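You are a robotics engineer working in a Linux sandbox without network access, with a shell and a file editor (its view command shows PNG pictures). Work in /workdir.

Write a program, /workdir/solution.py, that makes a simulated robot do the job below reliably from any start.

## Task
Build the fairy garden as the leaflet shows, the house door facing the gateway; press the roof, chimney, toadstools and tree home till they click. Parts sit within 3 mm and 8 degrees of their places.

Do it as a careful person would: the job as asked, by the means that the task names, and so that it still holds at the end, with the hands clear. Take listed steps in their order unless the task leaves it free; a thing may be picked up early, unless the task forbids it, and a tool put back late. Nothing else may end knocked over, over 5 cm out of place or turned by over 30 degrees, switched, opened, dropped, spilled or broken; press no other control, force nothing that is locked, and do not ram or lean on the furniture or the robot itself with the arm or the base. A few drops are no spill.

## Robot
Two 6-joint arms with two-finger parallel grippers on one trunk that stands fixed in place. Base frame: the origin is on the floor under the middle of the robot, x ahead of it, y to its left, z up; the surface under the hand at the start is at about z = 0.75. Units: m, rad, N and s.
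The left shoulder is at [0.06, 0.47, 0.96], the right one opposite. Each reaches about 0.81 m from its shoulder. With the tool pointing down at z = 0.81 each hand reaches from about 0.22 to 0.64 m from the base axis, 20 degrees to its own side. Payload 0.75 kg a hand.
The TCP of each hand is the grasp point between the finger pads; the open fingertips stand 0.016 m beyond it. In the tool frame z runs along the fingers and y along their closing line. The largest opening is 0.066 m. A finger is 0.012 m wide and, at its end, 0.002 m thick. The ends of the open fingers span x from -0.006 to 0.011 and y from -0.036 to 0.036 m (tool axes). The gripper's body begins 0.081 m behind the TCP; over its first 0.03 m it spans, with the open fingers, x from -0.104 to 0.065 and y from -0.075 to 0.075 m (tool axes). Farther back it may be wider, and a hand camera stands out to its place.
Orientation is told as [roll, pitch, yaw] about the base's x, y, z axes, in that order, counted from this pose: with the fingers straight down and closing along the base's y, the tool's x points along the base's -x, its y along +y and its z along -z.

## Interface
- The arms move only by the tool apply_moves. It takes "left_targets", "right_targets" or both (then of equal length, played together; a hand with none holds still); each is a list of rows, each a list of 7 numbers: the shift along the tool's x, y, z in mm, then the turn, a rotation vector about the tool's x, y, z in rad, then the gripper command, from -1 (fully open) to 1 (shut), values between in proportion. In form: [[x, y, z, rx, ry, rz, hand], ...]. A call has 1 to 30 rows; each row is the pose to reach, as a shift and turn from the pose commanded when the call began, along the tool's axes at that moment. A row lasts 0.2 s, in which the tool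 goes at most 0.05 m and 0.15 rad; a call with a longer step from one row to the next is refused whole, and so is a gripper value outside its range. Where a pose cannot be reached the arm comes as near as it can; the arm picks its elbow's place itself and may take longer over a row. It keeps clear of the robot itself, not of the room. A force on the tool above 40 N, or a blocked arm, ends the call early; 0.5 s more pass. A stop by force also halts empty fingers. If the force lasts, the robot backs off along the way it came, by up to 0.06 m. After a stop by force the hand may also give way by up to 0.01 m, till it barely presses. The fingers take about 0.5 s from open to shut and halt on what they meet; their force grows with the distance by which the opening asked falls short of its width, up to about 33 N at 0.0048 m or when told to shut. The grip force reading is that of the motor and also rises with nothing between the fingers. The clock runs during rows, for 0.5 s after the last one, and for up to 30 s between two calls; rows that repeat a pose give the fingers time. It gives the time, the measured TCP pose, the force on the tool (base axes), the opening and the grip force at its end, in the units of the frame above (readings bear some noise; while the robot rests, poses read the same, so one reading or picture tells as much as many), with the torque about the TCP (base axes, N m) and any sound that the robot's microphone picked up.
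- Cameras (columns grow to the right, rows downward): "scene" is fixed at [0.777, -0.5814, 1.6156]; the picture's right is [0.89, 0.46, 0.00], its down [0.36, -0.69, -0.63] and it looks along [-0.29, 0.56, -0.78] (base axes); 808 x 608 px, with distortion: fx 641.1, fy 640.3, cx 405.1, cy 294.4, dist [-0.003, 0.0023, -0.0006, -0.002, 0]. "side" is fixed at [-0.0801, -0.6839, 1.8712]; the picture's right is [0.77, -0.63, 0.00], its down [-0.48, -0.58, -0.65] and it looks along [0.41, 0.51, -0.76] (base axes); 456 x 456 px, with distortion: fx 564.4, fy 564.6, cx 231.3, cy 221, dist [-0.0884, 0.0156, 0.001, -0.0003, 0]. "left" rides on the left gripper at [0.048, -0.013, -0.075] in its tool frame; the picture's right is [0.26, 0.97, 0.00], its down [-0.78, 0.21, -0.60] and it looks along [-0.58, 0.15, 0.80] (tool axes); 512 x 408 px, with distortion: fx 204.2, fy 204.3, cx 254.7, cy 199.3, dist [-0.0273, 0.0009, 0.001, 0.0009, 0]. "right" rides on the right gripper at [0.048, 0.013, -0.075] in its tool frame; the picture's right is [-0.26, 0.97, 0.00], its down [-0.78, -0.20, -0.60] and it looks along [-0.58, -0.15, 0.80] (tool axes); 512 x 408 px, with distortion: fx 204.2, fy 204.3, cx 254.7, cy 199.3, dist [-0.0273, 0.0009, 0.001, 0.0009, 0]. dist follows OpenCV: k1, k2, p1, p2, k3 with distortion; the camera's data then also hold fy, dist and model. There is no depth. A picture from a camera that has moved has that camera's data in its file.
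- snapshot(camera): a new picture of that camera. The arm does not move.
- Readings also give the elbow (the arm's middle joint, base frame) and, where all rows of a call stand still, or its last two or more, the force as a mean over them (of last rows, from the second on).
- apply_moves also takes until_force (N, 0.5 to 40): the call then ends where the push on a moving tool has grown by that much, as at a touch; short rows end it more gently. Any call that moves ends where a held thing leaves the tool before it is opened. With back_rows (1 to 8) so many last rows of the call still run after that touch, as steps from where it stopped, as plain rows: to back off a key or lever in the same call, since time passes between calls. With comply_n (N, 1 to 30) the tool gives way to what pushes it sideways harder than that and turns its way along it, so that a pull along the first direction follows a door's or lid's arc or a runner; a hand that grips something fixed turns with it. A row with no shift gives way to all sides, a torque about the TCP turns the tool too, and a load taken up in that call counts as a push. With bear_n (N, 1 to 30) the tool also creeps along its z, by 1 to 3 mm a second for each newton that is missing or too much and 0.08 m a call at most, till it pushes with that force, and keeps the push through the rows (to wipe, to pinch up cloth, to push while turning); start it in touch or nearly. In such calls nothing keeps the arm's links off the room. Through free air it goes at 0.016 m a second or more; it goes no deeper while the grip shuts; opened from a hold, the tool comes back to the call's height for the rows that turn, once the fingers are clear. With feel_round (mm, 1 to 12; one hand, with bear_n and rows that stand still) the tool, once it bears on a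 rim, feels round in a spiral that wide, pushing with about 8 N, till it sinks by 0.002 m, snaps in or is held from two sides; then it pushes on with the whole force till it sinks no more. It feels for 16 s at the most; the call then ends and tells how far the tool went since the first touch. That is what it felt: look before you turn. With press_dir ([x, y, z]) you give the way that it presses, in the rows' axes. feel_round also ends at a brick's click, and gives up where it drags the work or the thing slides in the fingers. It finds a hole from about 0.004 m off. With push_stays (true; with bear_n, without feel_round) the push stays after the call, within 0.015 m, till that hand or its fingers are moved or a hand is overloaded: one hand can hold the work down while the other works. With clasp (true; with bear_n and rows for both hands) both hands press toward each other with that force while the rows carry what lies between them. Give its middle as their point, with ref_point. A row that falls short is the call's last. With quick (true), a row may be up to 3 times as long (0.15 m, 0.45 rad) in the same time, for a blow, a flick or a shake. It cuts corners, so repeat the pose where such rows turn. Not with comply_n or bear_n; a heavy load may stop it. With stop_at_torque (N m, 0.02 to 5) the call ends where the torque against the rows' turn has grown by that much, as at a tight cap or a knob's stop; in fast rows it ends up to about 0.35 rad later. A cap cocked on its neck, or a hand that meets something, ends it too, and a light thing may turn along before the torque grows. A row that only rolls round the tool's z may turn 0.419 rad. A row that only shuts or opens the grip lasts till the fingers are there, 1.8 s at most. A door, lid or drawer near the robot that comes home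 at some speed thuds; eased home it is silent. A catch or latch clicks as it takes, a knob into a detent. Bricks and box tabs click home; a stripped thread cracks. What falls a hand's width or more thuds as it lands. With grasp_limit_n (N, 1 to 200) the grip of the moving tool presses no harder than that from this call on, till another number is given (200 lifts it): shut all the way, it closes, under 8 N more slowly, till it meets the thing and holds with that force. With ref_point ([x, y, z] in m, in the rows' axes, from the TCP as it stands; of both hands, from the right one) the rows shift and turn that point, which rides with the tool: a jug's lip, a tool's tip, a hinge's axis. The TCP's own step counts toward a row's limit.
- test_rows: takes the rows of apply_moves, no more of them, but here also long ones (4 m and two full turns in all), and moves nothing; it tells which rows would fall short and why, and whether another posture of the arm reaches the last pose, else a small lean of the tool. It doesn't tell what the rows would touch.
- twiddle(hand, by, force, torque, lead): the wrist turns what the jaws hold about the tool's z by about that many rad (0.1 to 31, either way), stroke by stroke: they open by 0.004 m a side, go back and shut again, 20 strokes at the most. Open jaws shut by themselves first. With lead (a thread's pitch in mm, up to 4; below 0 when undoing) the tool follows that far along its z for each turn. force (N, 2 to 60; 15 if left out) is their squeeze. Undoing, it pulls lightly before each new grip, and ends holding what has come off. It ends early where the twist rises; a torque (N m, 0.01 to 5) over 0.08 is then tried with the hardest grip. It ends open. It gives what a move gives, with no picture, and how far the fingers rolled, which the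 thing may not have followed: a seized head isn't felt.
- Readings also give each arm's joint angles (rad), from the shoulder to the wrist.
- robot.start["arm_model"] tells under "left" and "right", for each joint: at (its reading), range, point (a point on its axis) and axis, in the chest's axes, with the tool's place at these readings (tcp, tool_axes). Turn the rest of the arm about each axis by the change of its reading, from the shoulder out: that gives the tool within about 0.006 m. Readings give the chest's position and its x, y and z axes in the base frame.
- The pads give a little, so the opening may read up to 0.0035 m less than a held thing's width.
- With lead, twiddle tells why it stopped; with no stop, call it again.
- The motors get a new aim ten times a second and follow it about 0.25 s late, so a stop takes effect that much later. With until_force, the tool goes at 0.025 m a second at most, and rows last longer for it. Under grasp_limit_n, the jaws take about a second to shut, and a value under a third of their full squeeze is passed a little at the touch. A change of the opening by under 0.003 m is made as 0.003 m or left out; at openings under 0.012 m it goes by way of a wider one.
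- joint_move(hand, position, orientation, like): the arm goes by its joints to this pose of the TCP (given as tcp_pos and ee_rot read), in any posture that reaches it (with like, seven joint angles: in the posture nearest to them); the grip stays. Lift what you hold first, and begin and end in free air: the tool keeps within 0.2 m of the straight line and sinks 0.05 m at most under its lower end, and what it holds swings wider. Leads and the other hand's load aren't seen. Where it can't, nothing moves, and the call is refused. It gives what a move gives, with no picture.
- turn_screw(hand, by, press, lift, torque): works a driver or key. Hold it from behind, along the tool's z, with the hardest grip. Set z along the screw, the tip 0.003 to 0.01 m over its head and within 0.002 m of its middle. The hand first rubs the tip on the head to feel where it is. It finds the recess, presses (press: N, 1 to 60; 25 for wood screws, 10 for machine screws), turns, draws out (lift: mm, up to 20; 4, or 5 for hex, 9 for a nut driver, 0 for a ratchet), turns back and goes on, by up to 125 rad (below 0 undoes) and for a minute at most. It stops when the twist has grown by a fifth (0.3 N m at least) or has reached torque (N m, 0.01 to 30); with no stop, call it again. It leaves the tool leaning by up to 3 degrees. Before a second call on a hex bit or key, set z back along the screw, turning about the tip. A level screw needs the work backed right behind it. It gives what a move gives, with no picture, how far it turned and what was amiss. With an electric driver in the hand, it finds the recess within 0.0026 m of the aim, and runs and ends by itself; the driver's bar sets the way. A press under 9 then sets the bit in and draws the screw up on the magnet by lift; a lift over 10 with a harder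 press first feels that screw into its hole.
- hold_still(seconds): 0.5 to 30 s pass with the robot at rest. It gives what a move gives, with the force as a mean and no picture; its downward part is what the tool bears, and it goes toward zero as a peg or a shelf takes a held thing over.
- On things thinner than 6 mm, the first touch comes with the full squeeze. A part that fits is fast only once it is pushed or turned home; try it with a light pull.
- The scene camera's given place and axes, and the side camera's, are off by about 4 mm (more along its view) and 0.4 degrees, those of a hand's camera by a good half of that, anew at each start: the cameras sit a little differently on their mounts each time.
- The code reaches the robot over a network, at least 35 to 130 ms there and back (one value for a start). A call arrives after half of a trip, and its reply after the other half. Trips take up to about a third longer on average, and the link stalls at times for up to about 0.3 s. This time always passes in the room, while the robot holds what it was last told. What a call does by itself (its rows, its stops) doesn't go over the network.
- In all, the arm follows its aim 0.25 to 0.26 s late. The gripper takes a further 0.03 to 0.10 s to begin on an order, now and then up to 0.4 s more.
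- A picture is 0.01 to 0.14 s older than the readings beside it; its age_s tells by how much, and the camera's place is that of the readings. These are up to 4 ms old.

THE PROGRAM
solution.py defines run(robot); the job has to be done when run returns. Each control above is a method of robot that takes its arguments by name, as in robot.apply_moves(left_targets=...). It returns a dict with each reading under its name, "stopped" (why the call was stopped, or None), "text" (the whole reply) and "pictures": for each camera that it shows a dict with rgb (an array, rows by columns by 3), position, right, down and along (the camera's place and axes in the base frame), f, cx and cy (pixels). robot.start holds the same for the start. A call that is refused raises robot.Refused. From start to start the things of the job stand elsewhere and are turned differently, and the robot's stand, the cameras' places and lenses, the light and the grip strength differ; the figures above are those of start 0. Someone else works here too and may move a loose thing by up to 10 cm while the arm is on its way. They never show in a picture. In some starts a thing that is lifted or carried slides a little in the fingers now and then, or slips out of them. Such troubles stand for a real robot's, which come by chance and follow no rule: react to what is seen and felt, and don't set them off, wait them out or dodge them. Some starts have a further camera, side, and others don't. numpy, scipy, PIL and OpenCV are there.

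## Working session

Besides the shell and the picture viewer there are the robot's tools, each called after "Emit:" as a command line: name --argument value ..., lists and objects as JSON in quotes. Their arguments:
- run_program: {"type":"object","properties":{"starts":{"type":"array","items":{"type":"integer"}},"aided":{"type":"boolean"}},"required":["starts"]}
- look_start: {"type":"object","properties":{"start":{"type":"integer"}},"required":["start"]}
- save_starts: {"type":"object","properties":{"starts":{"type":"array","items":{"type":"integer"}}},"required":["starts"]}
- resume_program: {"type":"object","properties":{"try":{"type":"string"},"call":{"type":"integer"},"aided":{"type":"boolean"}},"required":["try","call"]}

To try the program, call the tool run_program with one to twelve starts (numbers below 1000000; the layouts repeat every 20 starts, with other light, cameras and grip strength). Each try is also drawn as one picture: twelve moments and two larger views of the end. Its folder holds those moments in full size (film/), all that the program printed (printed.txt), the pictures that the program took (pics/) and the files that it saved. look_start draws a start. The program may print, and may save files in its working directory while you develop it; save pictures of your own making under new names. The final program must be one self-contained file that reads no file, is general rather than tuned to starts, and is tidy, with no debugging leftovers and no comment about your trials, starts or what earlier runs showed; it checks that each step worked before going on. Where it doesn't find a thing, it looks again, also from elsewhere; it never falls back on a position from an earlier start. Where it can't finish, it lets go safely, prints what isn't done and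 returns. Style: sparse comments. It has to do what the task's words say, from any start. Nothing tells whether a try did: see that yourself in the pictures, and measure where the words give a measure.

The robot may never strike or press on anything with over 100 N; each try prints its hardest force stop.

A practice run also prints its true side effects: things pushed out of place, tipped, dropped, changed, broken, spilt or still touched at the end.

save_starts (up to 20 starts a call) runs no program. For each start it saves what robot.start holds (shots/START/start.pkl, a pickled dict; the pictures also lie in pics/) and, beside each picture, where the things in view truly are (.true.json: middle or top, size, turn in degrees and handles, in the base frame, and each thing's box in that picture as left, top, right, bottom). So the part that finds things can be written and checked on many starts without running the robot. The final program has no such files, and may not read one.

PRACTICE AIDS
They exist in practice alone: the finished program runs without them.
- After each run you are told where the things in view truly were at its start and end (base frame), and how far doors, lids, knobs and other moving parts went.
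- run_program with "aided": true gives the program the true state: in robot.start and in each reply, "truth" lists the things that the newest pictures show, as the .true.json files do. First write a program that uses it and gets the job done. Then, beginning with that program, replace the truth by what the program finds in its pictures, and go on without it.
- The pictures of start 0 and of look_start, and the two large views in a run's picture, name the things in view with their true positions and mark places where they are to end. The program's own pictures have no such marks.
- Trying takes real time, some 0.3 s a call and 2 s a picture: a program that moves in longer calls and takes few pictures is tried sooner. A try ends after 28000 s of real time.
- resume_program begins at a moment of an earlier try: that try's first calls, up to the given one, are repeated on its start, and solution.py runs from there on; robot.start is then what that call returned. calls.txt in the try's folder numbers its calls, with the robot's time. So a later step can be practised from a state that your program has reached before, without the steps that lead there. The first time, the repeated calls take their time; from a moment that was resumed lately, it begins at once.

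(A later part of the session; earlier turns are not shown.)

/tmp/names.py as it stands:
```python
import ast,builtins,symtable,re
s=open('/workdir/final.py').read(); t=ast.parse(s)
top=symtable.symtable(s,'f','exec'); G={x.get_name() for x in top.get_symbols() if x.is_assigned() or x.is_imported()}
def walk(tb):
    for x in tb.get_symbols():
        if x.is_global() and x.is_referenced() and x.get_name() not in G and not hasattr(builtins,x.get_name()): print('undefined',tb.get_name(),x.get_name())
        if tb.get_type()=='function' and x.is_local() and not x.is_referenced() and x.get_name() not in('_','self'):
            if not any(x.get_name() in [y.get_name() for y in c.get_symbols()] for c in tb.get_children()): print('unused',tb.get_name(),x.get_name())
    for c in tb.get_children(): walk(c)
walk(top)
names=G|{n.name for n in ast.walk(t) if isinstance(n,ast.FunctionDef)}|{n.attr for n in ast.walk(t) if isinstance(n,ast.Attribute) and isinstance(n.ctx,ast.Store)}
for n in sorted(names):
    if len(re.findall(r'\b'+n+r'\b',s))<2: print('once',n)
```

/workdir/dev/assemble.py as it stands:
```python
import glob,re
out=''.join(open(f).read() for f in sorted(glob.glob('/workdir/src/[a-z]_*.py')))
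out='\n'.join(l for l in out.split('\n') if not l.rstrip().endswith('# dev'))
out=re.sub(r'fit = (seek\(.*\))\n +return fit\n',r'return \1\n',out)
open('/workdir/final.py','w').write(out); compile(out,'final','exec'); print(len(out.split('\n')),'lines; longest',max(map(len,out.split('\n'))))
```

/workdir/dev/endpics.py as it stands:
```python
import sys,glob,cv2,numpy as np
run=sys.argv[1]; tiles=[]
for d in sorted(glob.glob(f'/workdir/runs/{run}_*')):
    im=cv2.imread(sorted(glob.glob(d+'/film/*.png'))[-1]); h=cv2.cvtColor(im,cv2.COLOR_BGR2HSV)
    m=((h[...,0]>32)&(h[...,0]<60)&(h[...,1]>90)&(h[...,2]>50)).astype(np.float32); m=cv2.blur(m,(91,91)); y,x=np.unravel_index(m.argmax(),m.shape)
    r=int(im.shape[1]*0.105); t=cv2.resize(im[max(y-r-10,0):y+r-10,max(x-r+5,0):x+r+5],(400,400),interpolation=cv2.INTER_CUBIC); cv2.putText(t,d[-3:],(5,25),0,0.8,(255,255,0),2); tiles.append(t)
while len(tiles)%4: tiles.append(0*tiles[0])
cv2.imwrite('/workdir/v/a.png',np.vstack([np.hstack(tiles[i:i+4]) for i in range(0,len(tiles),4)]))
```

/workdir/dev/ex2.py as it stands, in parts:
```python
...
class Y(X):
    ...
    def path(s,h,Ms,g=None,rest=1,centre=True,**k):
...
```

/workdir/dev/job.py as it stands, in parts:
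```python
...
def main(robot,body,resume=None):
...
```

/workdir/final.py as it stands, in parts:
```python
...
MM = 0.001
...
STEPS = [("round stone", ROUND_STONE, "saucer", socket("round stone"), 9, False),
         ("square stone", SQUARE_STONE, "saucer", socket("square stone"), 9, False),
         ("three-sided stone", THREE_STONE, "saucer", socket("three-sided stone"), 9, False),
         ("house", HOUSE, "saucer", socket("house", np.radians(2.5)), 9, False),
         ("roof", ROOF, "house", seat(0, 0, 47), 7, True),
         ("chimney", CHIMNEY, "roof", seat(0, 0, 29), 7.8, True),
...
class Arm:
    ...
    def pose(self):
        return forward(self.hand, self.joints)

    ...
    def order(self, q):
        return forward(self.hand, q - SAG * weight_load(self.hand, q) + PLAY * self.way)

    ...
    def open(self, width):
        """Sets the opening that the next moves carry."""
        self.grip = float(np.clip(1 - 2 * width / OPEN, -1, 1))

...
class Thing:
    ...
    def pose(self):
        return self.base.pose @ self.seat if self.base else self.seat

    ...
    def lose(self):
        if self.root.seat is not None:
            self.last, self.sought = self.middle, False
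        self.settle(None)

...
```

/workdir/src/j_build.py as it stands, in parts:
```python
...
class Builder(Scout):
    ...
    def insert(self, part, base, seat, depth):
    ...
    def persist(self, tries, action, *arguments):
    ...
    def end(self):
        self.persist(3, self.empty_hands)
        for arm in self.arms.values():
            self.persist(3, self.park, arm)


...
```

```bash
cd /workdir; cp /tmp/s199.pkl runs/041_start199/state_946.pkl; cat > solution.py <<'E'
import os; os.environ['OMP_NUM_THREADS']=os.environ['OPENBLAS_NUM_THREADS']='1'
import sys; sys.path.insert(0,'/workdir/dev')
from job import *
def body(B):
    for a in B.arms.values(): a.way=np.zeros(6); a.bias=np.zeros(6); a.command=a.order(a.q)
    left=B.arms['left']; left.open(0); g=B.named['gateway']; g.lose(); g.last=left.pose[:3,3]-0.02*Z
    B.lost=B.astray=False; B.moored=B.saucer.middle; B.upset=True
    for n,*_ in STEPS[:-1]: t=B.named[n]; t.checked=True; t.clicked=t.clicks
    name,_,base,seat,depth,_=STEPS[-1]
    B.persist(4,B.install,g,B.saucer,seat,depth*MM); B.end()
def run(robot): main(robot,body,('041_start199',946))
E
```

```text
(no output)
```

Emit:
resume_program --try "041_start199" --call 946 --aided true

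```text
start 199: the program ran to its end; ended at 1605 s after 86 calls; force stops 0; side effects: none; picture: runs/043_start199/film.png
truly, at the start (base frame, m): garden saucer middle [0.545, 0.09, 0.767], turned -90.0 degrees; pot house middle [0.287, -0.289, 0.777], turned -25.0 degrees; round stepping stone middle [0.639, -0.179, 0.758], turned 17.0 degrees; square stepping stone middle [0.576, -0.174, 0.758], turned 131.0 degrees; three-sided stepping stone middle [0.393, -0.086, 0.758], turned 45.0 degrees; little flower pot middle [0.563, -0.228, 0.769], turned 116.0 degrees; fence panel middle [0.43, 0.434, 0.78], turned -88.0 degrees; fence panel middle [0.475, 0.436, 0.78], turned -88.0 degrees; fence panel middle [0.52, 0.437, 0.78], turned -88.0 degrees; garden gateway middle [0.565, 0.439, 0.798], turned -88.0 degrees; house roof middle [0.46, -0.15, 0.768], turned -8.0 degrees; chimney middle [0.704, 0.176, 0.756], turned -13.0 degrees; tall stalk middle [0.364, 0.109, 0.757], turned 148.0 degrees; red toadstool cap middle [0.287, 0.002, 0.76], turned -11.0 degrees; short stalk middle [0.375, 0.018, 0.757], turned -47.0 degrees; orange toadstool cap middle [0.464, -0.077, 0.759], turned -147.0 degrees
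truly, at the end (base frame, m): garden saucer middle [0.353, 0.016, 0.767], turned -92.0 degrees; pot house middle [0.411, 0.039, 0.798], turned -88.0 degrees; round stepping stone middle [0.355, 0.041, 0.779], turned 90.0 degrees; square stepping stone middle [0.319, 0.039, 0.779], turned 89.0 degrees; three-sided stepping stone middle [0.284, 0.021, 0.779], turned 28.0 degrees; little flower pot middle [0.324, -0.029, 0.79], turned 144.0 degrees; fence panel middle [0.276, -0.05, 0.79], turned -50.0 degrees; fence panel middle [0.327, -0.082, 0.79], turned -15.0 degrees; fence panel middle [0.287, 0.093, 0.79], turned 41.0 degrees; garden gateway middle [0.256, 0.017, 0.808], turned 89.0 degrees; house roof middle [0.411, 0.039, 0.837], turned 53.0 degrees; chimney middle [0.411, 0.039, 0.861], turned 151.0 degrees; tall stalk middle [0.421, -0.028, 0.799], turned -166.0 degrees; red toadstool cap middle [0.421, -0.028, 0.83], turned -42.0 degrees; short stalk middle [0.382, -0.067, 0.79], turned -46.0 degrees; orange toadstool cap middle [0.382, -0.067, 0.811], turned -162.0 degrees
```

```bash
cd /workdir && export OMP_NUM_THREADS=1 && python dev/assemble.py && python /tmp/names.py | grep -v unused; cp final.py solution.py; cp final.py /tmp/final_044.py; diff /tmp/final_041.py solution.py; python -c "import solution"; grep -v "^ *[0-9]* p[0-9]* *  " runs/043_start199/dev.txt | cut -c1-170 | tail -22; python - <<'E'
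import cv2,numpy as np,glob,os
fs=sorted(glob.glob('runs/043_start199/pics/*.png'),key=lambda f:int(os.path.basename(f).split('_')[0]))
fs=[f for f in fs if 'scene' not in f][-6:]
im=[cv2.imread(f) for f in fs]; cv2.imwrite('v/a.png',np.vstack([np.hstack(im[:3]),np.hstack(im[3:])]))
E
```

```text
2501 lines; longest 130
1210a1211,1217
> def off_the_wood(view, tints, rack):
>     """The tints, with the rack's bare wood made to look like the table."""
>     own = tinted(view, covered(view, [rack]) & ~covered(view, view.screens, 2))
>     wood = np.exp(-0.5 * norm(own / (0.3, 0.08, 0.12)) ** 4) * cv2.resize(np.float32(covered(view, [rack], 3)), own.shape[1::-1])
>     return tints * np.float32(1 - wood[..., None])
> 
> 
1270a1278
>         racks = [(shape, pose) for shape, pose in supports if shape is RACK]
1276a1285,1286
>             for rack in racks:
>                 self.tints[view] = off_the_wood(view, self.tints[view], rack)
1284a1295,1297
>         for _, pose in racks:
>             inside = np.all(np.abs(place(inverse(pose), FLOOR)) < (0.1, 0.07, 1), -1)
>             self.strange[inside & (norm(self.chart / (0.3, 0.12, 0.2)) > 1)] = 0.8
1299c1312
<         """Where the colours show, or anything else than grass on the lawn."""
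---
>         """Where the colours show, or anything else than grass on the lawn and wood on the rack."""
1868c1881,1884
<         if not part.askew:
---
>         if part.askew:
>             underside = part.middle - np.ptp(part.shape.corners, axis=0).min() / 2 * Z
>             part.settle(shifted(part.pose, max(RACK.depth(place(inverse(self.rack.pose), underside))[0], 0) * Z))
>         else:
2079c2095
<         flat = part.corners[:, 2].max() < TABLE + 0.009
---
>         flat = part.base is None and np.ptp(part.corners[:, 2]) < 0.009
```

View /workdir/v/a.png

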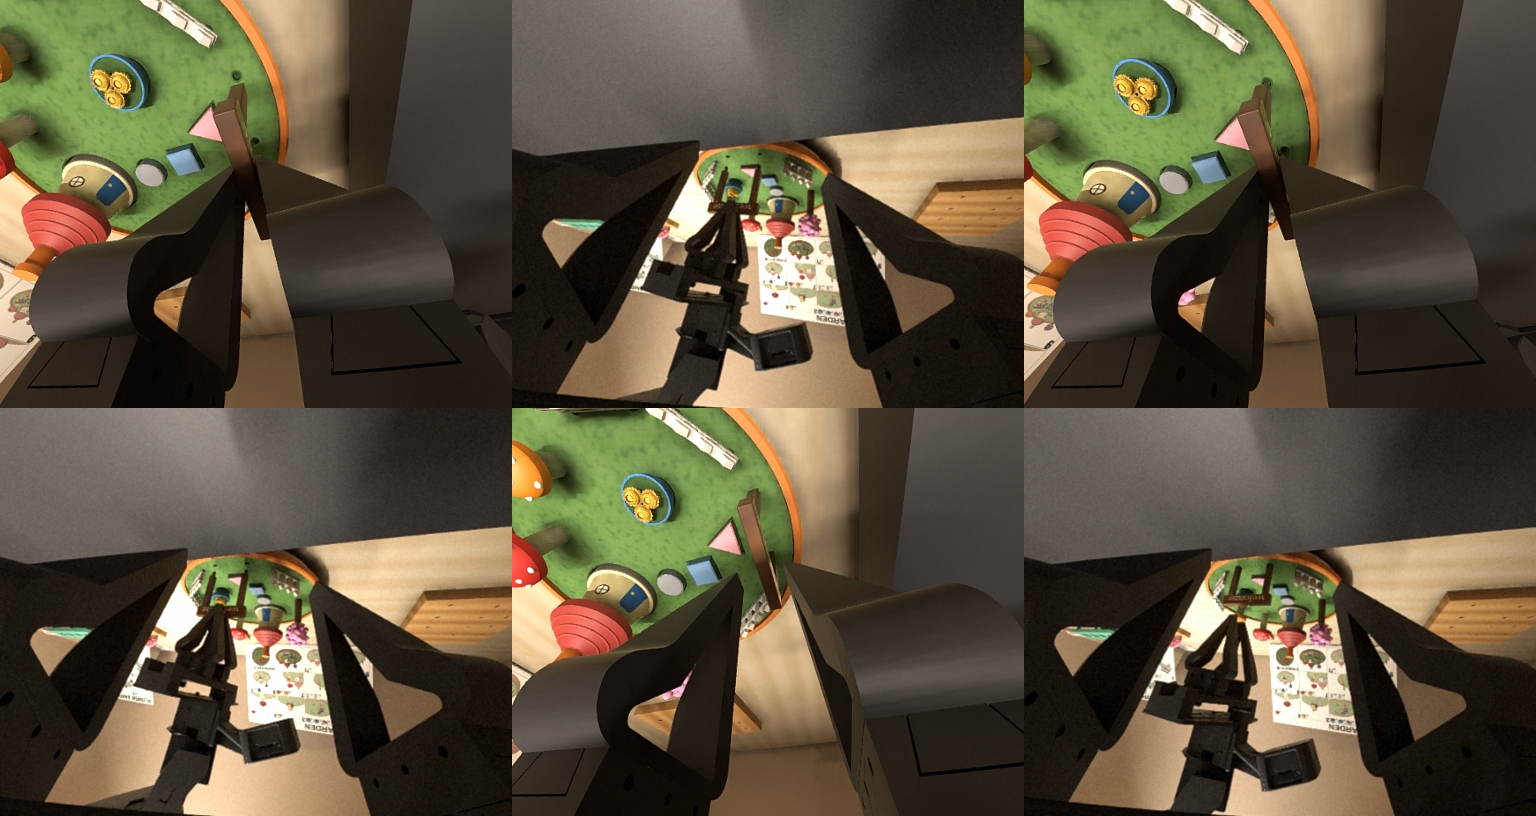

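Emit:
run_program --starts '[205,206,207,208,209,210]'

```text
start 205: the program ran to its end; ended at 1634 s after 1219 calls; force stops 0; side effects: none; picture: runs/044_start205/film.png
truly, at the start (base frame, m): garden saucer middle [0.545, 0.09, 0.767], turned -90.0 degrees; pot house middle [0.715, -0.307, 0.777], turned -48.0 degrees; round stepping stone middle [0.383, -0.226, 0.758], turned -165.0 degrees; square stepping stone middle [0.492, -0.107, 0.758], turned -6.0 degrees; three-sided stepping stone middle [0.512, -0.238, 0.758], turned 20.0 degrees; little flower pot middle [0.584, -0.175, 0.769], turned -87.0 degrees; fence panel middle [0.424, 0.398, 0.78], turned -79.0 degrees; fence panel middle [0.468, 0.407, 0.78], turned -79.0 degrees; fence panel middle [0.513, 0.415, 0.78], turned -79.0 degrees; garden gateway middle [0.557, 0.423, 0.798], turned -79.0 degrees; house roof middle [0.662, -0.2, 0.768], turned -161.0 degrees; chimney middle [0.392, 0.459, 0.757], turned 124.0 degrees; tall stalk middle [0.368, 0.023, 0.757], turned 55.0 degrees; red toadstool cap middle [0.554, -0.103, 0.76], turned -68.0 degrees; short stalk middle [0.486, 0.242, 0.757], turned 146.0 degrees; orange toadstool cap middle [0.423, -0.131, 0.759], turned -52.0 degrees
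truly, at the end (base frame, m): garden saucer middle [0.358, 0.014, 0.767], turned -92.0 degrees; pot house middle [0.418, 0.037, 0.798], turned -89.0 degrees; round stepping stone middle [0.362, 0.04, 0.779], turned -45.0 degrees; square stepping stone middle [0.325, 0.038, 0.779], turned -92.0 degrees; three-sided stepping stone middle [0.29, 0.021, 0.779], turned 28.0 degrees; little flower pot middle [0.33, -0.03, 0.79], turned -2.0 degrees; fence panel middle [0.281, -0.051, 0.79], turned -49.0 degrees; fence panel middle [0.332, -0.083, 0.79], turned -15.0 degrees; fence panel middle [0.293, 0.092, 0.79], turned -140.0 degrees; garden gateway middle [0.262, 0.016, 0.808], turned -92.0 degrees; house roof middle [0.418, 0.037, 0.837], turned -98.0 degrees; chimney middle [0.418, 0.037, 0.861], turned -17.0 degrees; tall stalk middle [0.427, -0.03, 0.799], turned -91.0 degrees; red toadstool cap middle [0.427, -0.03, 0.83], turned -8.0 degrees; short stalk middle [0.388, -0.069, 0.79], turned 174.0 degrees; orange toadstool cap middle [0.388, -0.069, 0.811], turned -159.0 degrees
The garden is built.

start 206: the program ran to its end; ended at 1159 s after 810 calls; force stops 0; side effects: none; picture: runs/044_start206/film.png
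truly, at the start (base frame, m): garden saucer middle [0.541, 0.053, 0.767], turned -92.0 degrees; pot house middle [0.621, -0.237, 0.777], turned -85.0 degrees; round stepping stone middle [0.735, -0.29, 0.758], turned 21.0 degrees; square stepping stone middle [0.426, -0.228, 0.758], turned 105.0 degrees; three-sided stepping stone middle [0.397, -0.137, 0.758], turned -64.0 degrees; little flower pot middle [0.334, -0.068, 0.769], turned -14.0 degrees; fence panel middle [0.392, 0.347, 0.78], turned -88.0 degrees; fence panel middle [0.437, 0.348, 0.78], turned -88.0 degrees; fence panel middle [0.482, 0.35, 0.78], turned -88.0 degrees; garden gateway middle [0.527, 0.351, 0.798], turned -88.0 degrees; house roof middle [0.648, -0.131, 0.773], turned 135.0 degrees; chimney middle [0.691, 0.277, 0.756], turned -68.0 degrees; tall stalk middle [0.5, 0.435, 0.757], turned -34.0 degrees; red toadstool cap middle [0.411, -0.321, 0.76], turned 135.0 degrees; short stalk middle [0.345, 0.084, 0.757], turned -33.0 degrees; orange toadstool cap middle [0.515, -0.26, 0.759], turned 77.0 degrees
truly, at the end (base frame, m): garden saucer middle [0.351, 0.017, 0.767], turned -94.0 degrees; pot house middle [0.411, 0.038, 0.798], turned -91.0 degrees; round stepping stone middle [0.356, 0.042, 0.779], turned 109.0 degrees; square stepping stone middle [0.319, 0.041, 0.779], turned -93.0 degrees; three-sided stepping stone middle [0.283, 0.024, 0.779], turned 27.0 degrees; little flower pot middle [0.321, -0.027, 0.79], turned 163.0 degrees; fence panel middle [0.272, -0.046, 0.79], turned -51.0 degrees; fence panel middle [0.323, -0.08, 0.79], turned -17.0 degrees; fence panel middle [0.289, 0.096, 0.79], turned -141.0 degrees; garden gateway middle [0.254, 0.021, 0.808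], turned -93.0 degrees; house roof middle [0.411, 0.038, 0.837], turned 168.0 degrees; chimney middle [0.411, 0.038, 0.861], turned 44.0 degrees; tall stalk middle [0.419, -0.03, 0.799], turned -169.0 degrees; red toadstool cap middle [0.419, -0.03, 0.83], turned -108.0 degrees; short stalk middle [0.378, -0.067, 0.79], turned 175.0 degrees; orange toadstool cap middle [0.378, -0.067, 0.811], turned 121.0 degrees
The garden is built.

start 207: the program ran to its end; ended at 1297 s after 866 calls; force stops 0; side effects: none; picture: runs/044_start207/film.png
truly, at the start (base frame, m): garden saucer middle [0.556, 0.056, 0.767], turned -91.0 degrees; pot house middle [0.73, -0.238, 0.777], turned -10.0 degrees; round stepping stone middle [0.343, -0.174, 0.758], turned -155.0 degrees; square stepping stone middle [0.427, -0.115, 0.758], turned -125.0 degrees; three-sided stepping stone middle [0.341, -0.024, 0.758], turned -78.0 degrees; little flower pot middle [0.273, -0.043, 0.769], turned 77.0 degrees; fence panel middle [0.468, 0.336, 0.78], turned -93.0 degrees; fence panel middle [0.513, 0.334, 0.78], turned -93.0 degrees; fence panel middle [0.558, 0.331, 0.78], turned -93.0 degrees; garden gateway middle [0.603, 0.329, 0.798], turned -93.0 degrees; house roof middle [0.537, -0.226, 0.777], turned -60.0 degrees; chimney middle [0.469, 0.433, 0.756], turned 54.0 degrees; tall stalk middle [0.343, 0.144, 0.757], turned -73.0 degrees; red toadstool cap middle [0.338, -0.297, 0.76], turned -15.0 degrees; short stalk middle [0.376, 0.25, 0.757], turned -174.0 degrees; orange toadstool cap middle [0.641, -0.282, 0.759], turned 38.0 degrees
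truly, at the end (base frame, m): garden saucer middle [0.355, 0.043, 0.767], turned -94.0 degrees; pot house middle [0.415, 0.065, 0.798], turned -91.0 degrees; round stepping stone middle [0.358, 0.068, 0.779], turned 141.0 degrees; square stepping stone middle [0.323, 0.068, 0.779], turned -4.0 degrees; three-sided stepping stone middle [0.287, 0.052, 0.779], turned 26.0 degrees; little flower pot middle [0.324, 0.0, 0.79], turned 180.0 degrees; fence panel middle [0.275, -0.019, 0.79], turned -51.0 degrees; fence panel middle [0.326, -0.053, 0.79], turned -18.0 degrees; fence panel middle [0.293, 0.123, 0.79], turned -142.0 degrees; garden gateway middle [0.258, 0.048, 0.808], turned -94.0 degrees; house roof middle [0.415, 0.065, 0.837], turned 43.0 degrees; chimney middle [0.415, 0.065, 0.861], turned -167.0 degrees; tall stalk middle [0.422, -0.003, 0.799], turned -95.0 degrees; red toadstool cap middle [0.422, -0.003, 0.83], turned 100.0 degrees; short stalk middle [0.381, -0.041, 0.79], turned 147.0 degrees; orange toadstool cap middle [0.381, -0.041, 0.811], turned 95.0 degrees
The garden is built.

start 208: the program ran to its end; ended at 1244 s after 836 calls; force stops 0; side effects: none; picture: runs/044_start208/film.png
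truly, at the start (base frame, m): garden saucer middle [0.545, 0.09, 0.767], turned -90.0 degrees; pot house middle [0.567, -0.245, 0.777], turned 136.0 degrees; round stepping stone middle [0.353, -0.082, 0.758], turned -157.0 degrees; square stepping stone middle [0.463, -0.314, 0.758], turned -70.0 degrees; three-sided stepping stone middle [0.451, -0.104, 0.758], turned 13.0 degrees; little flower pot middle [0.344, -0.156, 0.769], turned -83.0 degrees; fence panel middle [0.49, 0.39, 0.78], turned -93.0 degrees; fence panel middle [0.535, 0.388, 0.78], turned -93.0 degrees; fence panel middle [0.58, 0.385, 0.78], turned -93.0 degrees; garden gateway middle [0.625, 0.383, 0.798], turned -93.0 degrees; house roof middle [0.545, -0.116, 0.768], turned -101.0 degrees; chimney middle [0.397, 0.086, 0.756], turned 112.0 degrees; tall stalk middle [0.394, 0.154, 0.757], turned -41.0 degrees; red toadstool cap middle [0.433, -0.242, 0.76], turned 40.0 degrees; short stalk middle [0.424, 0.253, 0.757], turned 2.0 degrees; orange toadstool cap middle [0.679, -0.301, 0.759], turned -139.0 degrees
truly, at the end (base frame, m): garden saucer middle [0.345, 0.054, 0.767], turned -86.0 degrees; pot house middle [0.401, 0.083, 0.798], turned -83.0 degrees; round stepping stone middle [0.346, 0.079, 0.779], turned -31.0 degrees; square stepping stone middle [0.309, 0.073, 0.779], turned 94.0 degrees; three-sided stepping stone middle [0.284, 0.049, 0.779], turned -86.0 degrees; little flower pot middle [0.322, 0.007, 0.79], turned -110.0 degrees; fence panel middle [0.274, -0.019, 0.79], turned -45.0 degrees; fence panel middle [0.329, -0.046, 0.79], turned -9.0 degrees; fence panel middle [0.273, 0.124, 0.79], turned 46.0 degrees; garden gateway middle [0.248, 0.045, 0.808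], turned -86.0 degrees; house roof middle [0.401, 0.083, 0.837], turned -122.0 degrees; chimney middle [0.401, 0.083, 0.861], turned -128.0 degrees; tall stalk middle [0.418, 0.016, 0.799], turned -178.0 degrees; red toadstool cap middle [0.418, 0.016, 0.83], turned 148.0 degrees; short stalk middle [0.383, -0.026, 0.79], turned 154.0 degrees; orange toadstool cap middle [0.383, -0.026, 0.811], turned -61.0 degrees
The garden is built.

start 209: the program ran to its end; ended at 1493 s after 974 calls; force stops 1, the hardest at 40 N; side effects: none; picture: runs/044_start209/film.png
truly, at the start (base frame, m): garden saucer middle [0.555, 0.026, 0.767], turned -90.0 degrees; pot house middle [0.475, -0.407, 0.777], turned 87.0 degrees; round stepping stone middle [0.267, -0.169, 0.758], turned -149.0 degrees; square stepping stone middle [0.562, -0.258, 0.758], turned -145.0 degrees; three-sided stepping stone middle [0.345, -0.067, 0.758], turned 52.0 degrees; little flower pot middle [0.509, -0.313, 0.769], turned 21.0 degrees; fence panel middle [0.439, 0.357, 0.78], turned -93.0 degrees; fence panel middle [0.484, 0.354, 0.78], turned -93.0 degrees; fence panel middle [0.529, 0.352, 0.78], turned -93.0 degrees; garden gateway middle [0.574, 0.35, 0.798], turned -93.0 degrees; house roof middle [0.658, -0.161, 0.772], turned 85.0 degrees; chimney middle [0.365, 0.284, 0.756], turned -109.0 degrees; tall stalk middle [0.45, 0.412, 0.757], turned 77.0 degrees; red toadstool cap middle [0.477, -0.145, 0.76], turned -120.0 degrees; short stalk middle [0.607, 0.205, 0.757], turned 140.0 degrees; orange toadstool cap middle [0.383, 0.054, 0.759], turned -55.0 degrees
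truly, at the end (base frame, m): garden saucer middle [0.36, 0.035, 0.767], turned -88.0 degrees; pot house middle [0.417, 0.063, 0.798], turned -84.0 degrees; round stepping stone middle [0.361, 0.06, 0.779], turned 139.0 degrees; square stepping stone middle [0.325, 0.056, 0.779], turned -88.0 degrees; three-sided stepping stone middle [0.292, 0.036, 0.779], turned 32.0 degrees; little flower pot middle [0.335, -0.01, 0.79], turned 55.0 degrees; fence panel middle [0.288, -0.035, 0.79], turned -46.0 degrees; fence panel middle [0.341, -0.064, 0.79], turned -11.0 degrees; fence panel middle [0.29, 0.108, 0.79], turned -136.0 degrees; garden gateway middle [0.263, 0.03, 0.808], turned -88.0 degrees; house roof middle [0.417, 0.063, 0.837], turned 80.0 degrees; chimney middle [0.417, 0.063, 0.861], turned -174.0 degrees; tall stalk middle [0.432, -0.004, 0.799], turned -148.0 degrees; red toadstool cap middle [0.432, -0.004, 0.83], turned -163.0 degrees; short stalk middle [0.395, -0.046, 0.79], turned 136.0 degrees; orange toadstool cap middle [0.395, -0.046, 0.811], turned -168.0 degrees
The garden is built.

start 210: the program ran to its end; ended at 1307 s after 923 calls; force stops 0; side effects: none; picture: runs/044_start210/film.png
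truly, at the start (base frame, m): garden saucer middle [0.564, 0.023, 0.767], turned -93.0 degrees; pot house middle [0.635, -0.303, 0.777], turned 112.0 degrees; round stepping stone middle [0.288, -0.291, 0.758], turned -33.0 degrees; square stepping stone middle [0.291, -0.103, 0.758], turned -109.0 degrees; three-sided stepping stone middle [0.292, -0.036, 0.758], turned -74.0 degrees; little flower pot middle [0.435, -0.152, 0.769], turned 19.0 degrees; fence panel middle [0.45, 0.34, 0.78], turned -90.0 degrees; fence panel middle [0.495, 0.34, 0.78], turned -90.0 degrees; fence panel middle [0.54, 0.34, 0.78], turned -90.0 degrees; garden gateway middle [0.585, 0.34, 0.798], turned -90.0 degrees; house roof middle [0.554, -0.211, 0.768], turned -95.0 degrees; chimney middle [0.578, 0.445, 0.756], turned 171.0 degrees; tall stalk middle [0.345, 0.046, 0.757], turned 38.0 degrees; red toadstool cap middle [0.379, -0.241, 0.76], turned -179.0 degrees; short stalk middle [0.391, 0.354, 0.757], turned 27.0 degrees; orange toadstool cap middle [0.371, -0.05, 0.759], turned -6.0 degrees
truly, at the end (base frame, m): garden saucer middle [0.368, 0.04, 0.767], turned -91.0 degrees; pot house middle [0.427, 0.063, 0.798], turned -90.0 degrees; round stepping stone middle [0.37, 0.066, 0.779], turned -95.0 degrees; square stepping stone middle [0.334, 0.063, 0.779], turned -1.0 degrees; three-sided stepping stone middle [0.299, 0.044, 0.779], turned 29.0 degrees; little flower pot middle [0.34, -0.004, 0.79], turned 169.0 degrees; fence panel middle [0.291, -0.026, 0.79], turned -49.0 degrees; fence panel middle [0.342, -0.057, 0.79], turned -15.0 degrees; fence panel middle [0.302, 0.117, 0.79], turned -140.0 degrees; garden gateway middle [0.271, 0.041, 0.808], turned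 -91.0 degrees; house roof middle [0.427, 0.063, 0.837], turned -127.0 degrees; chimney middle [0.427, 0.063, 0.861], turned -136.0 degrees; tall stalk middle [0.437, -0.003, 0.799], turned -105.0 degrees; red toadstool cap middle [0.437, -0.003, 0.83], turned -75.0 degrees; short stalk middle [0.398, -0.042, 0.79], turned 164.0 degrees; orange toadstool cap middle [0.398, -0.042, 0.811], turned 6.0 degrees
The garden is built.
```

```bash
cd /workdir/dev && export OMP_NUM_THREADS=1 && cat > e044.txt <<'E'
205 358 14 767 -92;418 37 798 -89;362 40 779 -45;325 38 779 -92;290 21 779 28;330 -30 790 -2;281 -51 790 -49;332 -83 790 -15;293 92 790 -140;262 16 808 -92;418 37 837 0;418 37 861 0;427 -30 799 0;427 -30 830 0;388 -69 790 0;388 -69 811 0
206 351 17 767 -94;411 38 798 -91;356 42 779 109;319 41 779 -93;283 24 779 27;321 -27 790 163;272 -46 790 -51;323 -80 790 -17;289 96 790 -141;254 21 808 -93;411 38 837 0;411 38 861 0;419 -30 799 0;419 -30 830 0;378 -67 790 0;378 -67 811 0
207 355 43 767 -94;415 65 798 -91;358 68 779 141;323 68 779 -4;287 52 779 26;324 0 790 180;275 -19 790 -51;326 -53 790 -18;293 123 790 -142;258 48 808 -94;415 65 837 0;415 65 861 0;422 -3 799 0;422 -3 830 0;381 -41 790 0;381 -41 811 0
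208 345 54 767 -86;401 83 798 -83;346 79 779 -31;309 73 779 94;284 49 779 -86;322 7 790 -110;274 -19 790 -45;329 -46 790 -9;273 124 790 46;248 45 808 -86;401 83 837 0;401 83 861 0;418 16 799 0;418 16 830 0;383 -26 790 0;383 -26 811 0
209 360 35 767 -88;417 63 798 -84;361 60 779 139;325 56 779 -88;292 36 779 32;335 -10 790 55;288 -35 790 -46;341 -64 790 -11;290 108 790 -136;263 30 808 -88;417 63 837 0;417 63 861 0;432 -4 799 0;432 -4 830 0;395 -46 790 0;395 -46 811 0
210 368 40 767 -91;427 63 798 -90;370 66 779 -95;334 63 779 -1;299 44 779 29;340 -4 790 169;291 -26 790 -49;342 -57 790 -15;302 117 790 -140;271 41 808 -91;427 63 837 0;427 63 861 0;437 -3 799 0;437 -3 830 0;398 -42 790 0;398 -42 811 0
E
python ends.py e044.txt; python endpics.py 044; cd ..; cmp solution.py runs/044_start205/solution.py && echo same file
python - <<'E'
import cv2,numpy as np,glob,os
for s in (205,209):
    fs=sorted(glob.glob(f'runs/044_start{s}/pics/*.png'),key=lambda f:int(os.path.basename(f).split('_')[0]))[4:]
    print(s,len(fs),' '.join(os.path.basename(f)[:-4].replace('_left','L').replace('_right','R') for f in fs))
E
```

```text
205 parts 15 worst xy 1.6 (round) dz 0 | house +3 square +0 three +0 f +1 f +0 f +0 gate +0
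206 parts 15 worst xy 1.6 (f) dz 0 | house +3 square +1 three +1 f +1 f +0 f +1 gate +1
207 parts 15 worst xy 1.2 (roof) dz 0 | house +3 square +0 three +0 f +1 f -1 f +0 gate +0
208 parts 15 worst xy 1.0 (tall) dz 0 | house +3 square +0 three +0 f -1 f +0 f +0 gate +0
209 parts 15 worst xy 1.0 (pot) dz 0 | house +4 square +0 three +0 f +0 f +0 f +0 gate +0
210 parts 15 worst xy 1.9 (f) dz 0 | house +1 square +0 three +0 f +0 f -1 f -1 gate +0
same file
205 240 005L 008L 010L 013L 015L 017L 020L 022L 026R 029R 031R 034R 036R 038R 041R 043R 048L 050L 053L 057R 086L 104L 106L 109L 111L 113L 117R 119R 122R 124R 126R 128R 131R 147R 148L 155R 156L 167R 168L 171R 174R 190R 191L 197R 198L 205R 206L 219R 220L 225R 226L 240R 241L 252R 253L 257R 259R 275R 276L 281R 282L 294R 295L 300R 301L 312R 313L 316R 318R 321R 337R 338L 344R 345L 356R 357L 361R 363R 378R 379L 384R 385L 396R 397L 409R 410L 422R 423L 438R 439L 442L 445L 462L 463R 468L 469R 482L 483R 494L 495R 507L 508R 520L 521R 531L 532R 535R 537R 541R 556R 557L 563R 564L 577R 578L 591R 592L 603R 604L 608L 610L 632L 635L 637L 652L 653R 659L 660R 667L 668R 681L 682R 693L 694R 697R 699R 715R 716L 721R 722L 733R 734L 746R 747L 751R 753R 769R 770L 776R 777L 787R 788L 792R 794R 796R 798R 813R 814L 820R 821L 832R 833L 836L 838L 853L 854R 873L 875L 890L 891R 896L 897R 910L 911R 922L 923R 934L 935R 947L 948R 960L 961R 971L 972R 983L 984R 995L 996R 1007L 1008R 1020L 1021R 1033L 1034R 1046L 1047R 1071L 1074L 1089L 1090R 1094L 1095R 1106L 1107R 1119L 1120R 1123L 1137L 1140L 1141R 1146L 1147R 1158L 1159R 1162L 1175L 1178L 1179R 1186L 1187R 1198L 1199R 1202L 1214L 1217L 1218R 1223L 1224R 1234L 1235R 1238L 1252L 1255L 1256R 1262L 1263R 1273L 1274R 1277L 1278R
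209 193 005L 008L 010L 013L 015L 017L 020L 022L 026R 029R 031R 034R 036R 038R 041R 043R 049R 052R 079L 082L 108L 126L 129L 131L 133L 136L 139R 142R 144R 146R 148R 151R 153R 170R 171L 176R 177L 188R 189L 192R 195R 210R 211L 216R 217L 229R 230L 233R 236R 252R 253L 258R 259L 269R 270L 274R 276R 280R 297R 298L 304R 305L 317R 318L 321R 323R 339R 340L 345R 346L 360R 361L 364L 368L 384L 385R 392L 393R 404L 405R 408L 411L 414L 437L 439L 455L 456R 462L 463R 475L 476R 479L 482L 505L 507L 524L 525R 532L 533R 547L 548R 551R 553R 568R 569L 575R 576L 588R 589L 592L 594L 611L 612R 617L 618R 628L 629R 632R 634R 650R 651L 655R 656L 669R 670L 673L 677L 698L 700L 722L 724L 746L 748L 771L 773L 775L 777L 779L 782L 784L 786L 789R 791R 793R 795R 797R 799R 801R 803R 806L 809L 832L 834L 849L 850R 857L 858R 870L 871R 875L 888L 891L 892R 898L 899R 910L 911R 914L 927L 930L 931R 937L 938R 949L 950R 954L 966L 969L 970R 976L 977R 987L 988R 991L 1004L 1008L 1009R 1015L 1016R 1026L 1027R 1030L 1031R
```

View /workdir/v/a.png

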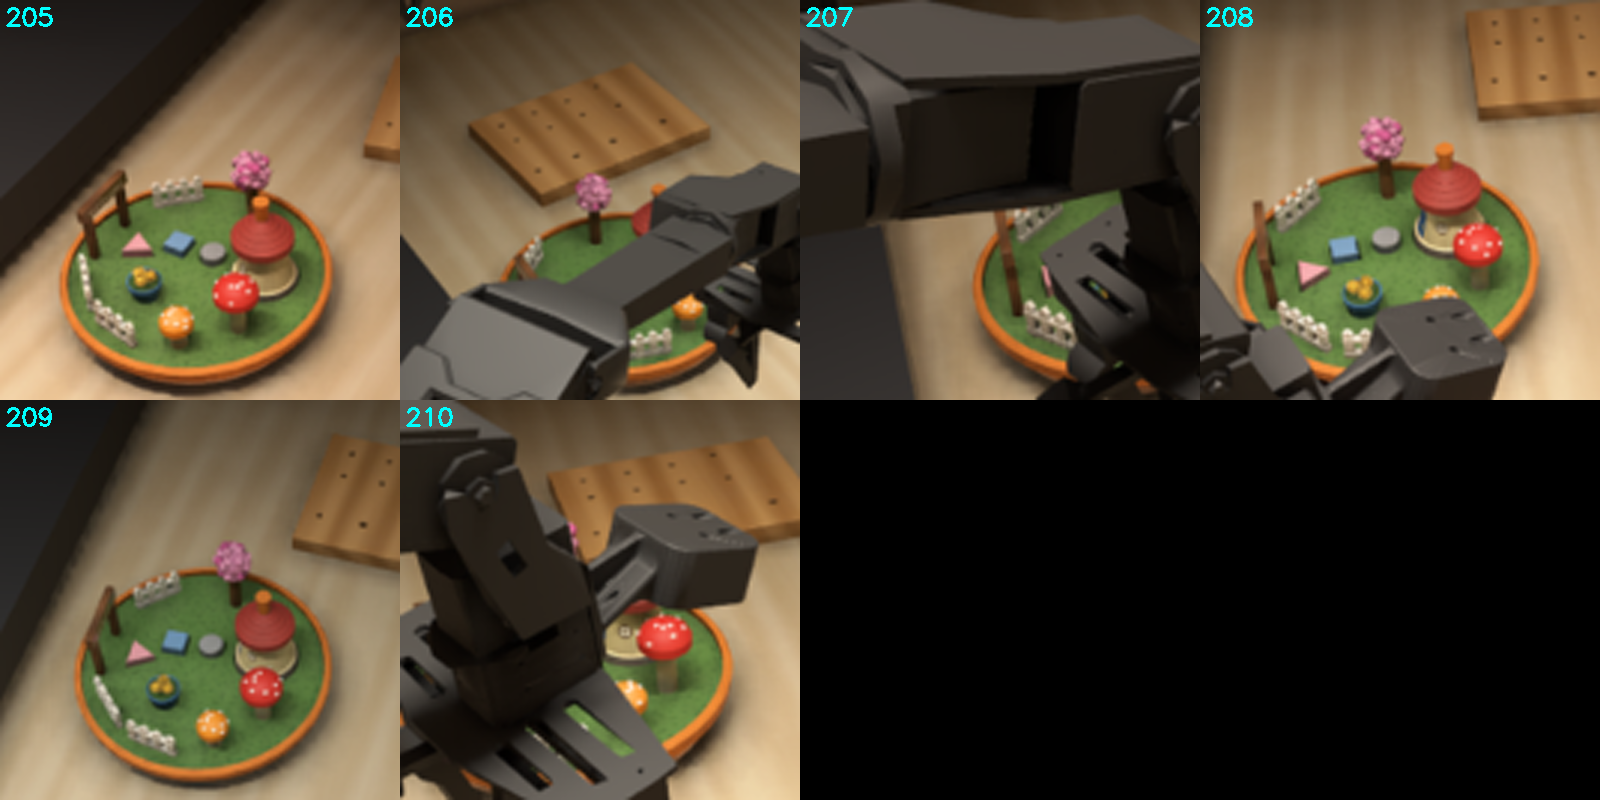

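```bash
cd /workdir; python - <<'E'
import cv2,numpy as np,glob,os
num=lambda f:int(os.path.basename(f).split('_')[0])
def L(s): return sorted(glob.glob(f'runs/044_start{s}/pics/*.png'),key=num)
def sheet(fs,name,n=5):
    t=[]
    for f in fs:
        im=cv2.resize(cv2.imread(f),(330,263)); cv2.putText(im,f.split('start')[1][:3]+' '+os.path.basename(f)[:-4],(5,20),0,0.6,(255,255,0),2); t.append(im)
    while len(t)%n: t.append(0*t[0])
    cv2.imwrite(f'v/{name}.png',np.vstack([np.hstack(t[i:i+n]) for i in range(0,len(t),n)]))
sheet([f for s in (206,207,210) for f in L(s)[-2:]]+[f for f in L(209) if num(f) in (673,677,698,700,722,724,746,748,771,773,806,809,832,834)],'a')
sheet([f for f in L(205) if num(f) in (836,838,853,854,873,875,890,891,896,897,910,911,922,923,960,961,1007,1008,1046,1047,1071,1074,1089,1090,1120)],'b')
E
```

```text
(no output)
```

View /workdir/v/a.png

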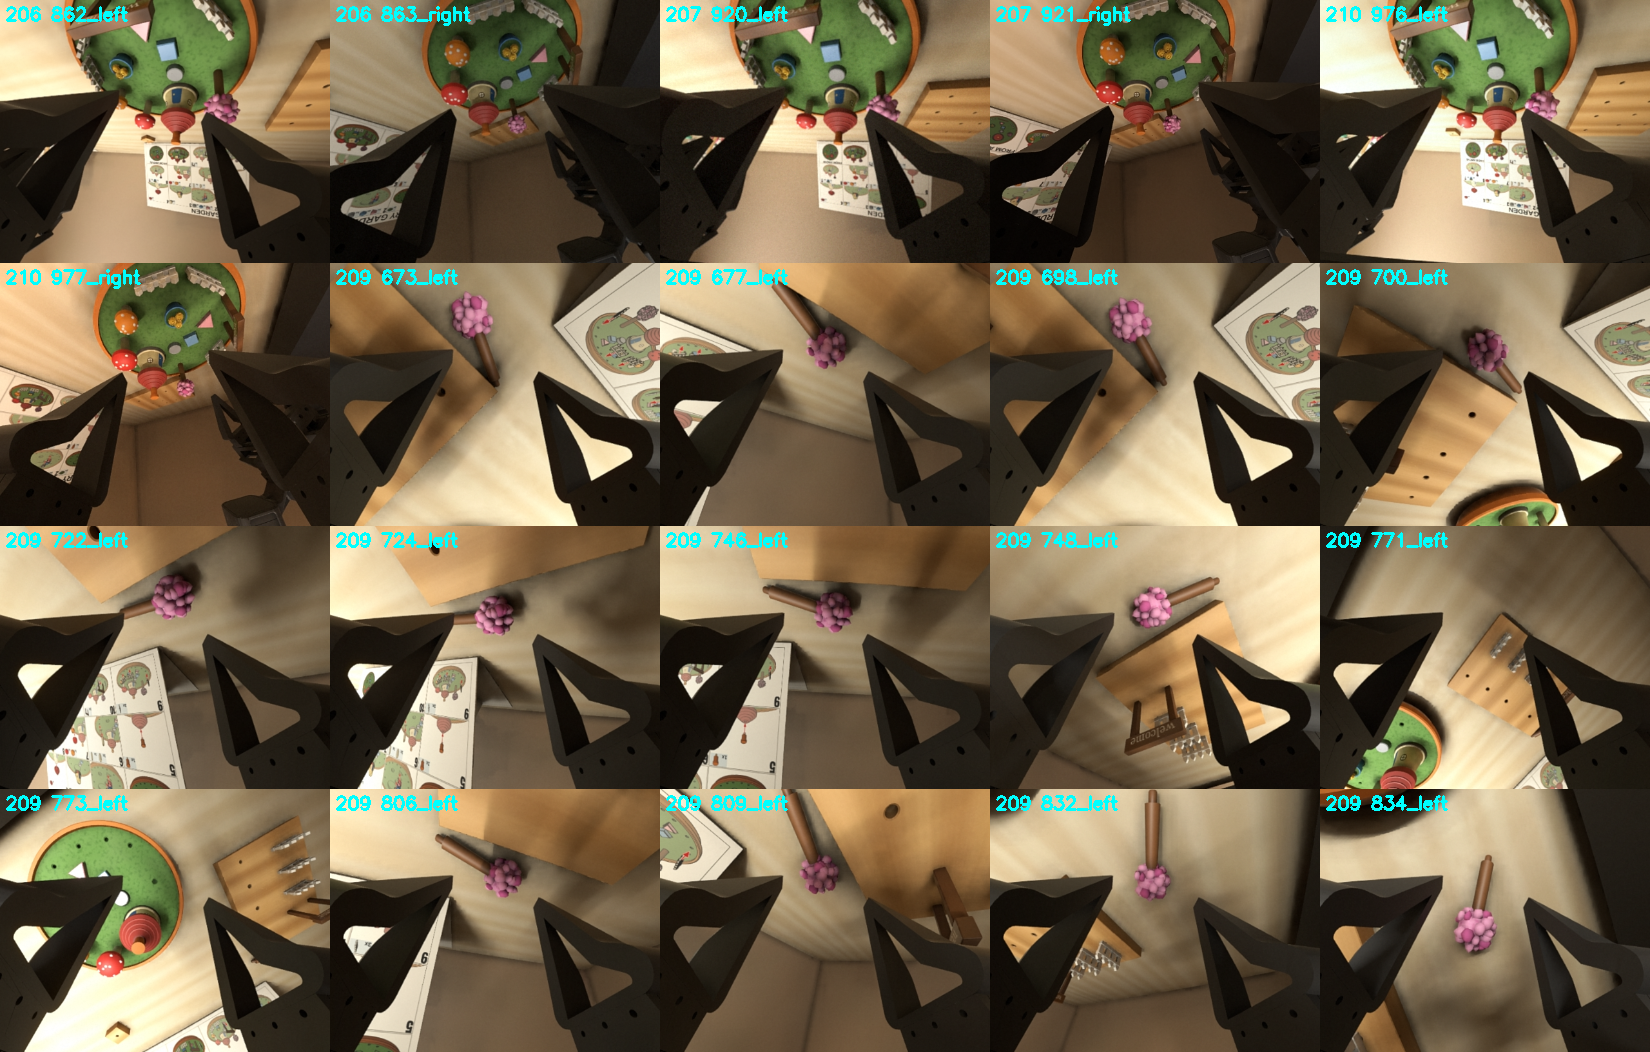

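View /workdir/v/b.png

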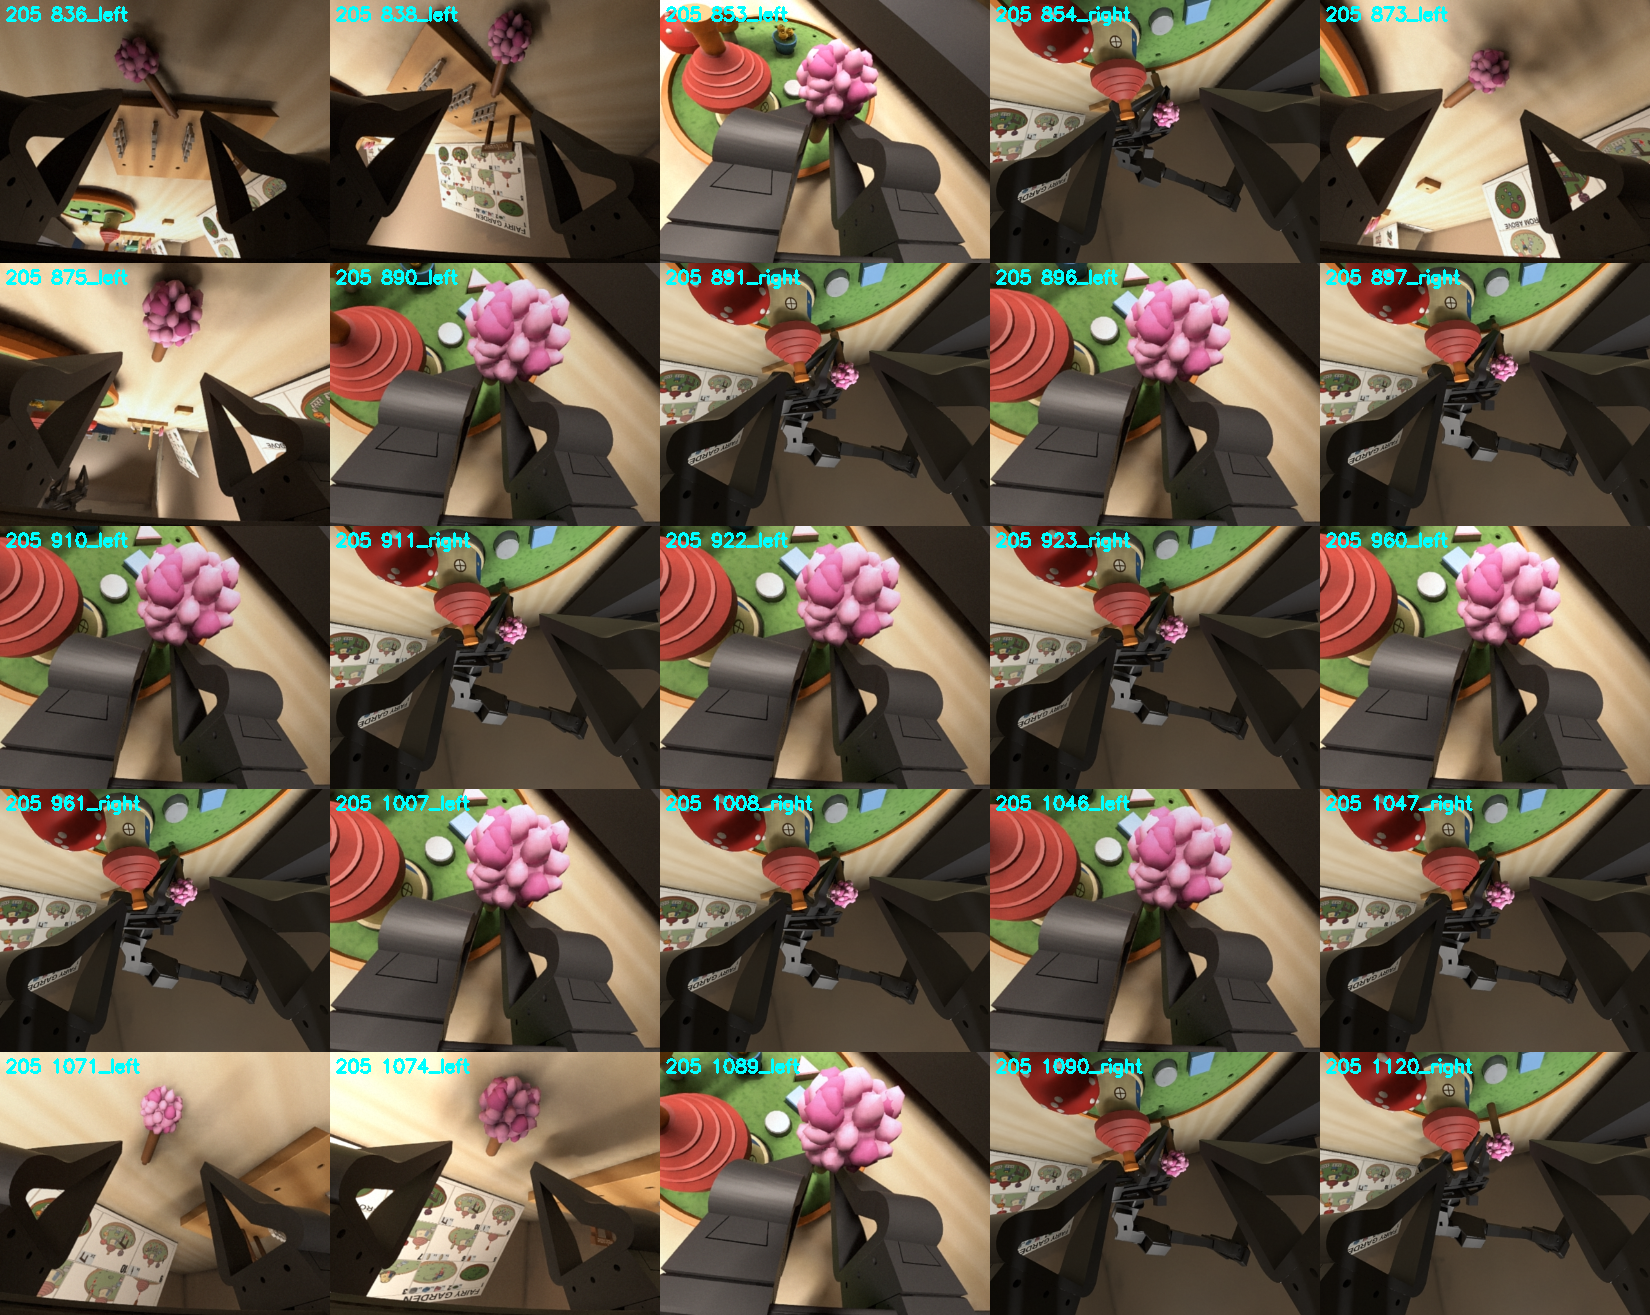

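```bash
cd /workdir; python - <<'E'
import glob,os,cv2,numpy as np
num=lambda f:int(os.path.basename(f).split('_')[0]); tiles=[]
for d in sorted(glob.glob('runs/041_*')+glob.glob('runs/044_*')):
    if '199' in d: continue
    fs=sorted(glob.glob(d+'/pics/*.png'),key=num)[20:]; n=[num(f) for f in fs]
    runs=[[0]]
    for k in range(1,len(n)):
        (runs[-1].append(k) if 2<=n[k]-n[k-1]<=7 else runs.append([k]))
    long=[r for r in runs if len(r)>=5]
    print(d[-3:],len(fs),[(n[r[0]],len(r)) for r in long])
    for r in long[1:]:
        for k in (r[0]-1,r[0],r[2],r[-1]):
            im=cv2.resize(cv2.imread(fs[k]),(200,160)); cv2.putText(im,d[-3:]+' '+str(n[k]),(4,16),0,0.5,(255,255,0),2); tiles.append(im)
while len(tiles)%8: tiles.append(0*tiles[0])
cv2.imwrite('v/a.png',np.vstack([np.hstack(tiles[i:i+8]) for i in range(0,len(tiles),8)]))
E
cmp solution.py /tmp/final_044.py && echo unchanged
```

```text
193 173 [(190, 13)]
194 173 [(128, 12)]
195 172 [(123, 12)]
196 174 [(197, 12)]
197 180 [(127, 12), (317, 5), (656, 7)]
198 182 [(162, 15), (334, 8), (374, 6)]
200 175 [(98, 13), (248, 5), (478, 5)]
201 167 [(49, 12), (199, 5), (398, 5)]
202 191 [(99, 12), (154, 5), (178, 13)]
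203 170 [(56, 7), (103, 12), (253, 5)]
204 163 [(129, 12), (275, 6)]
205 224 [(104, 12), (788, 5)]
206 156 [(131, 12), (306, 5)]
207 163 [(162, 12), (391, 5)]
208 158 [(158, 13)]
209 177 [(126, 12), (771, 18)]
210 168 [(79, 6), (165, 12)]
unchanged
```

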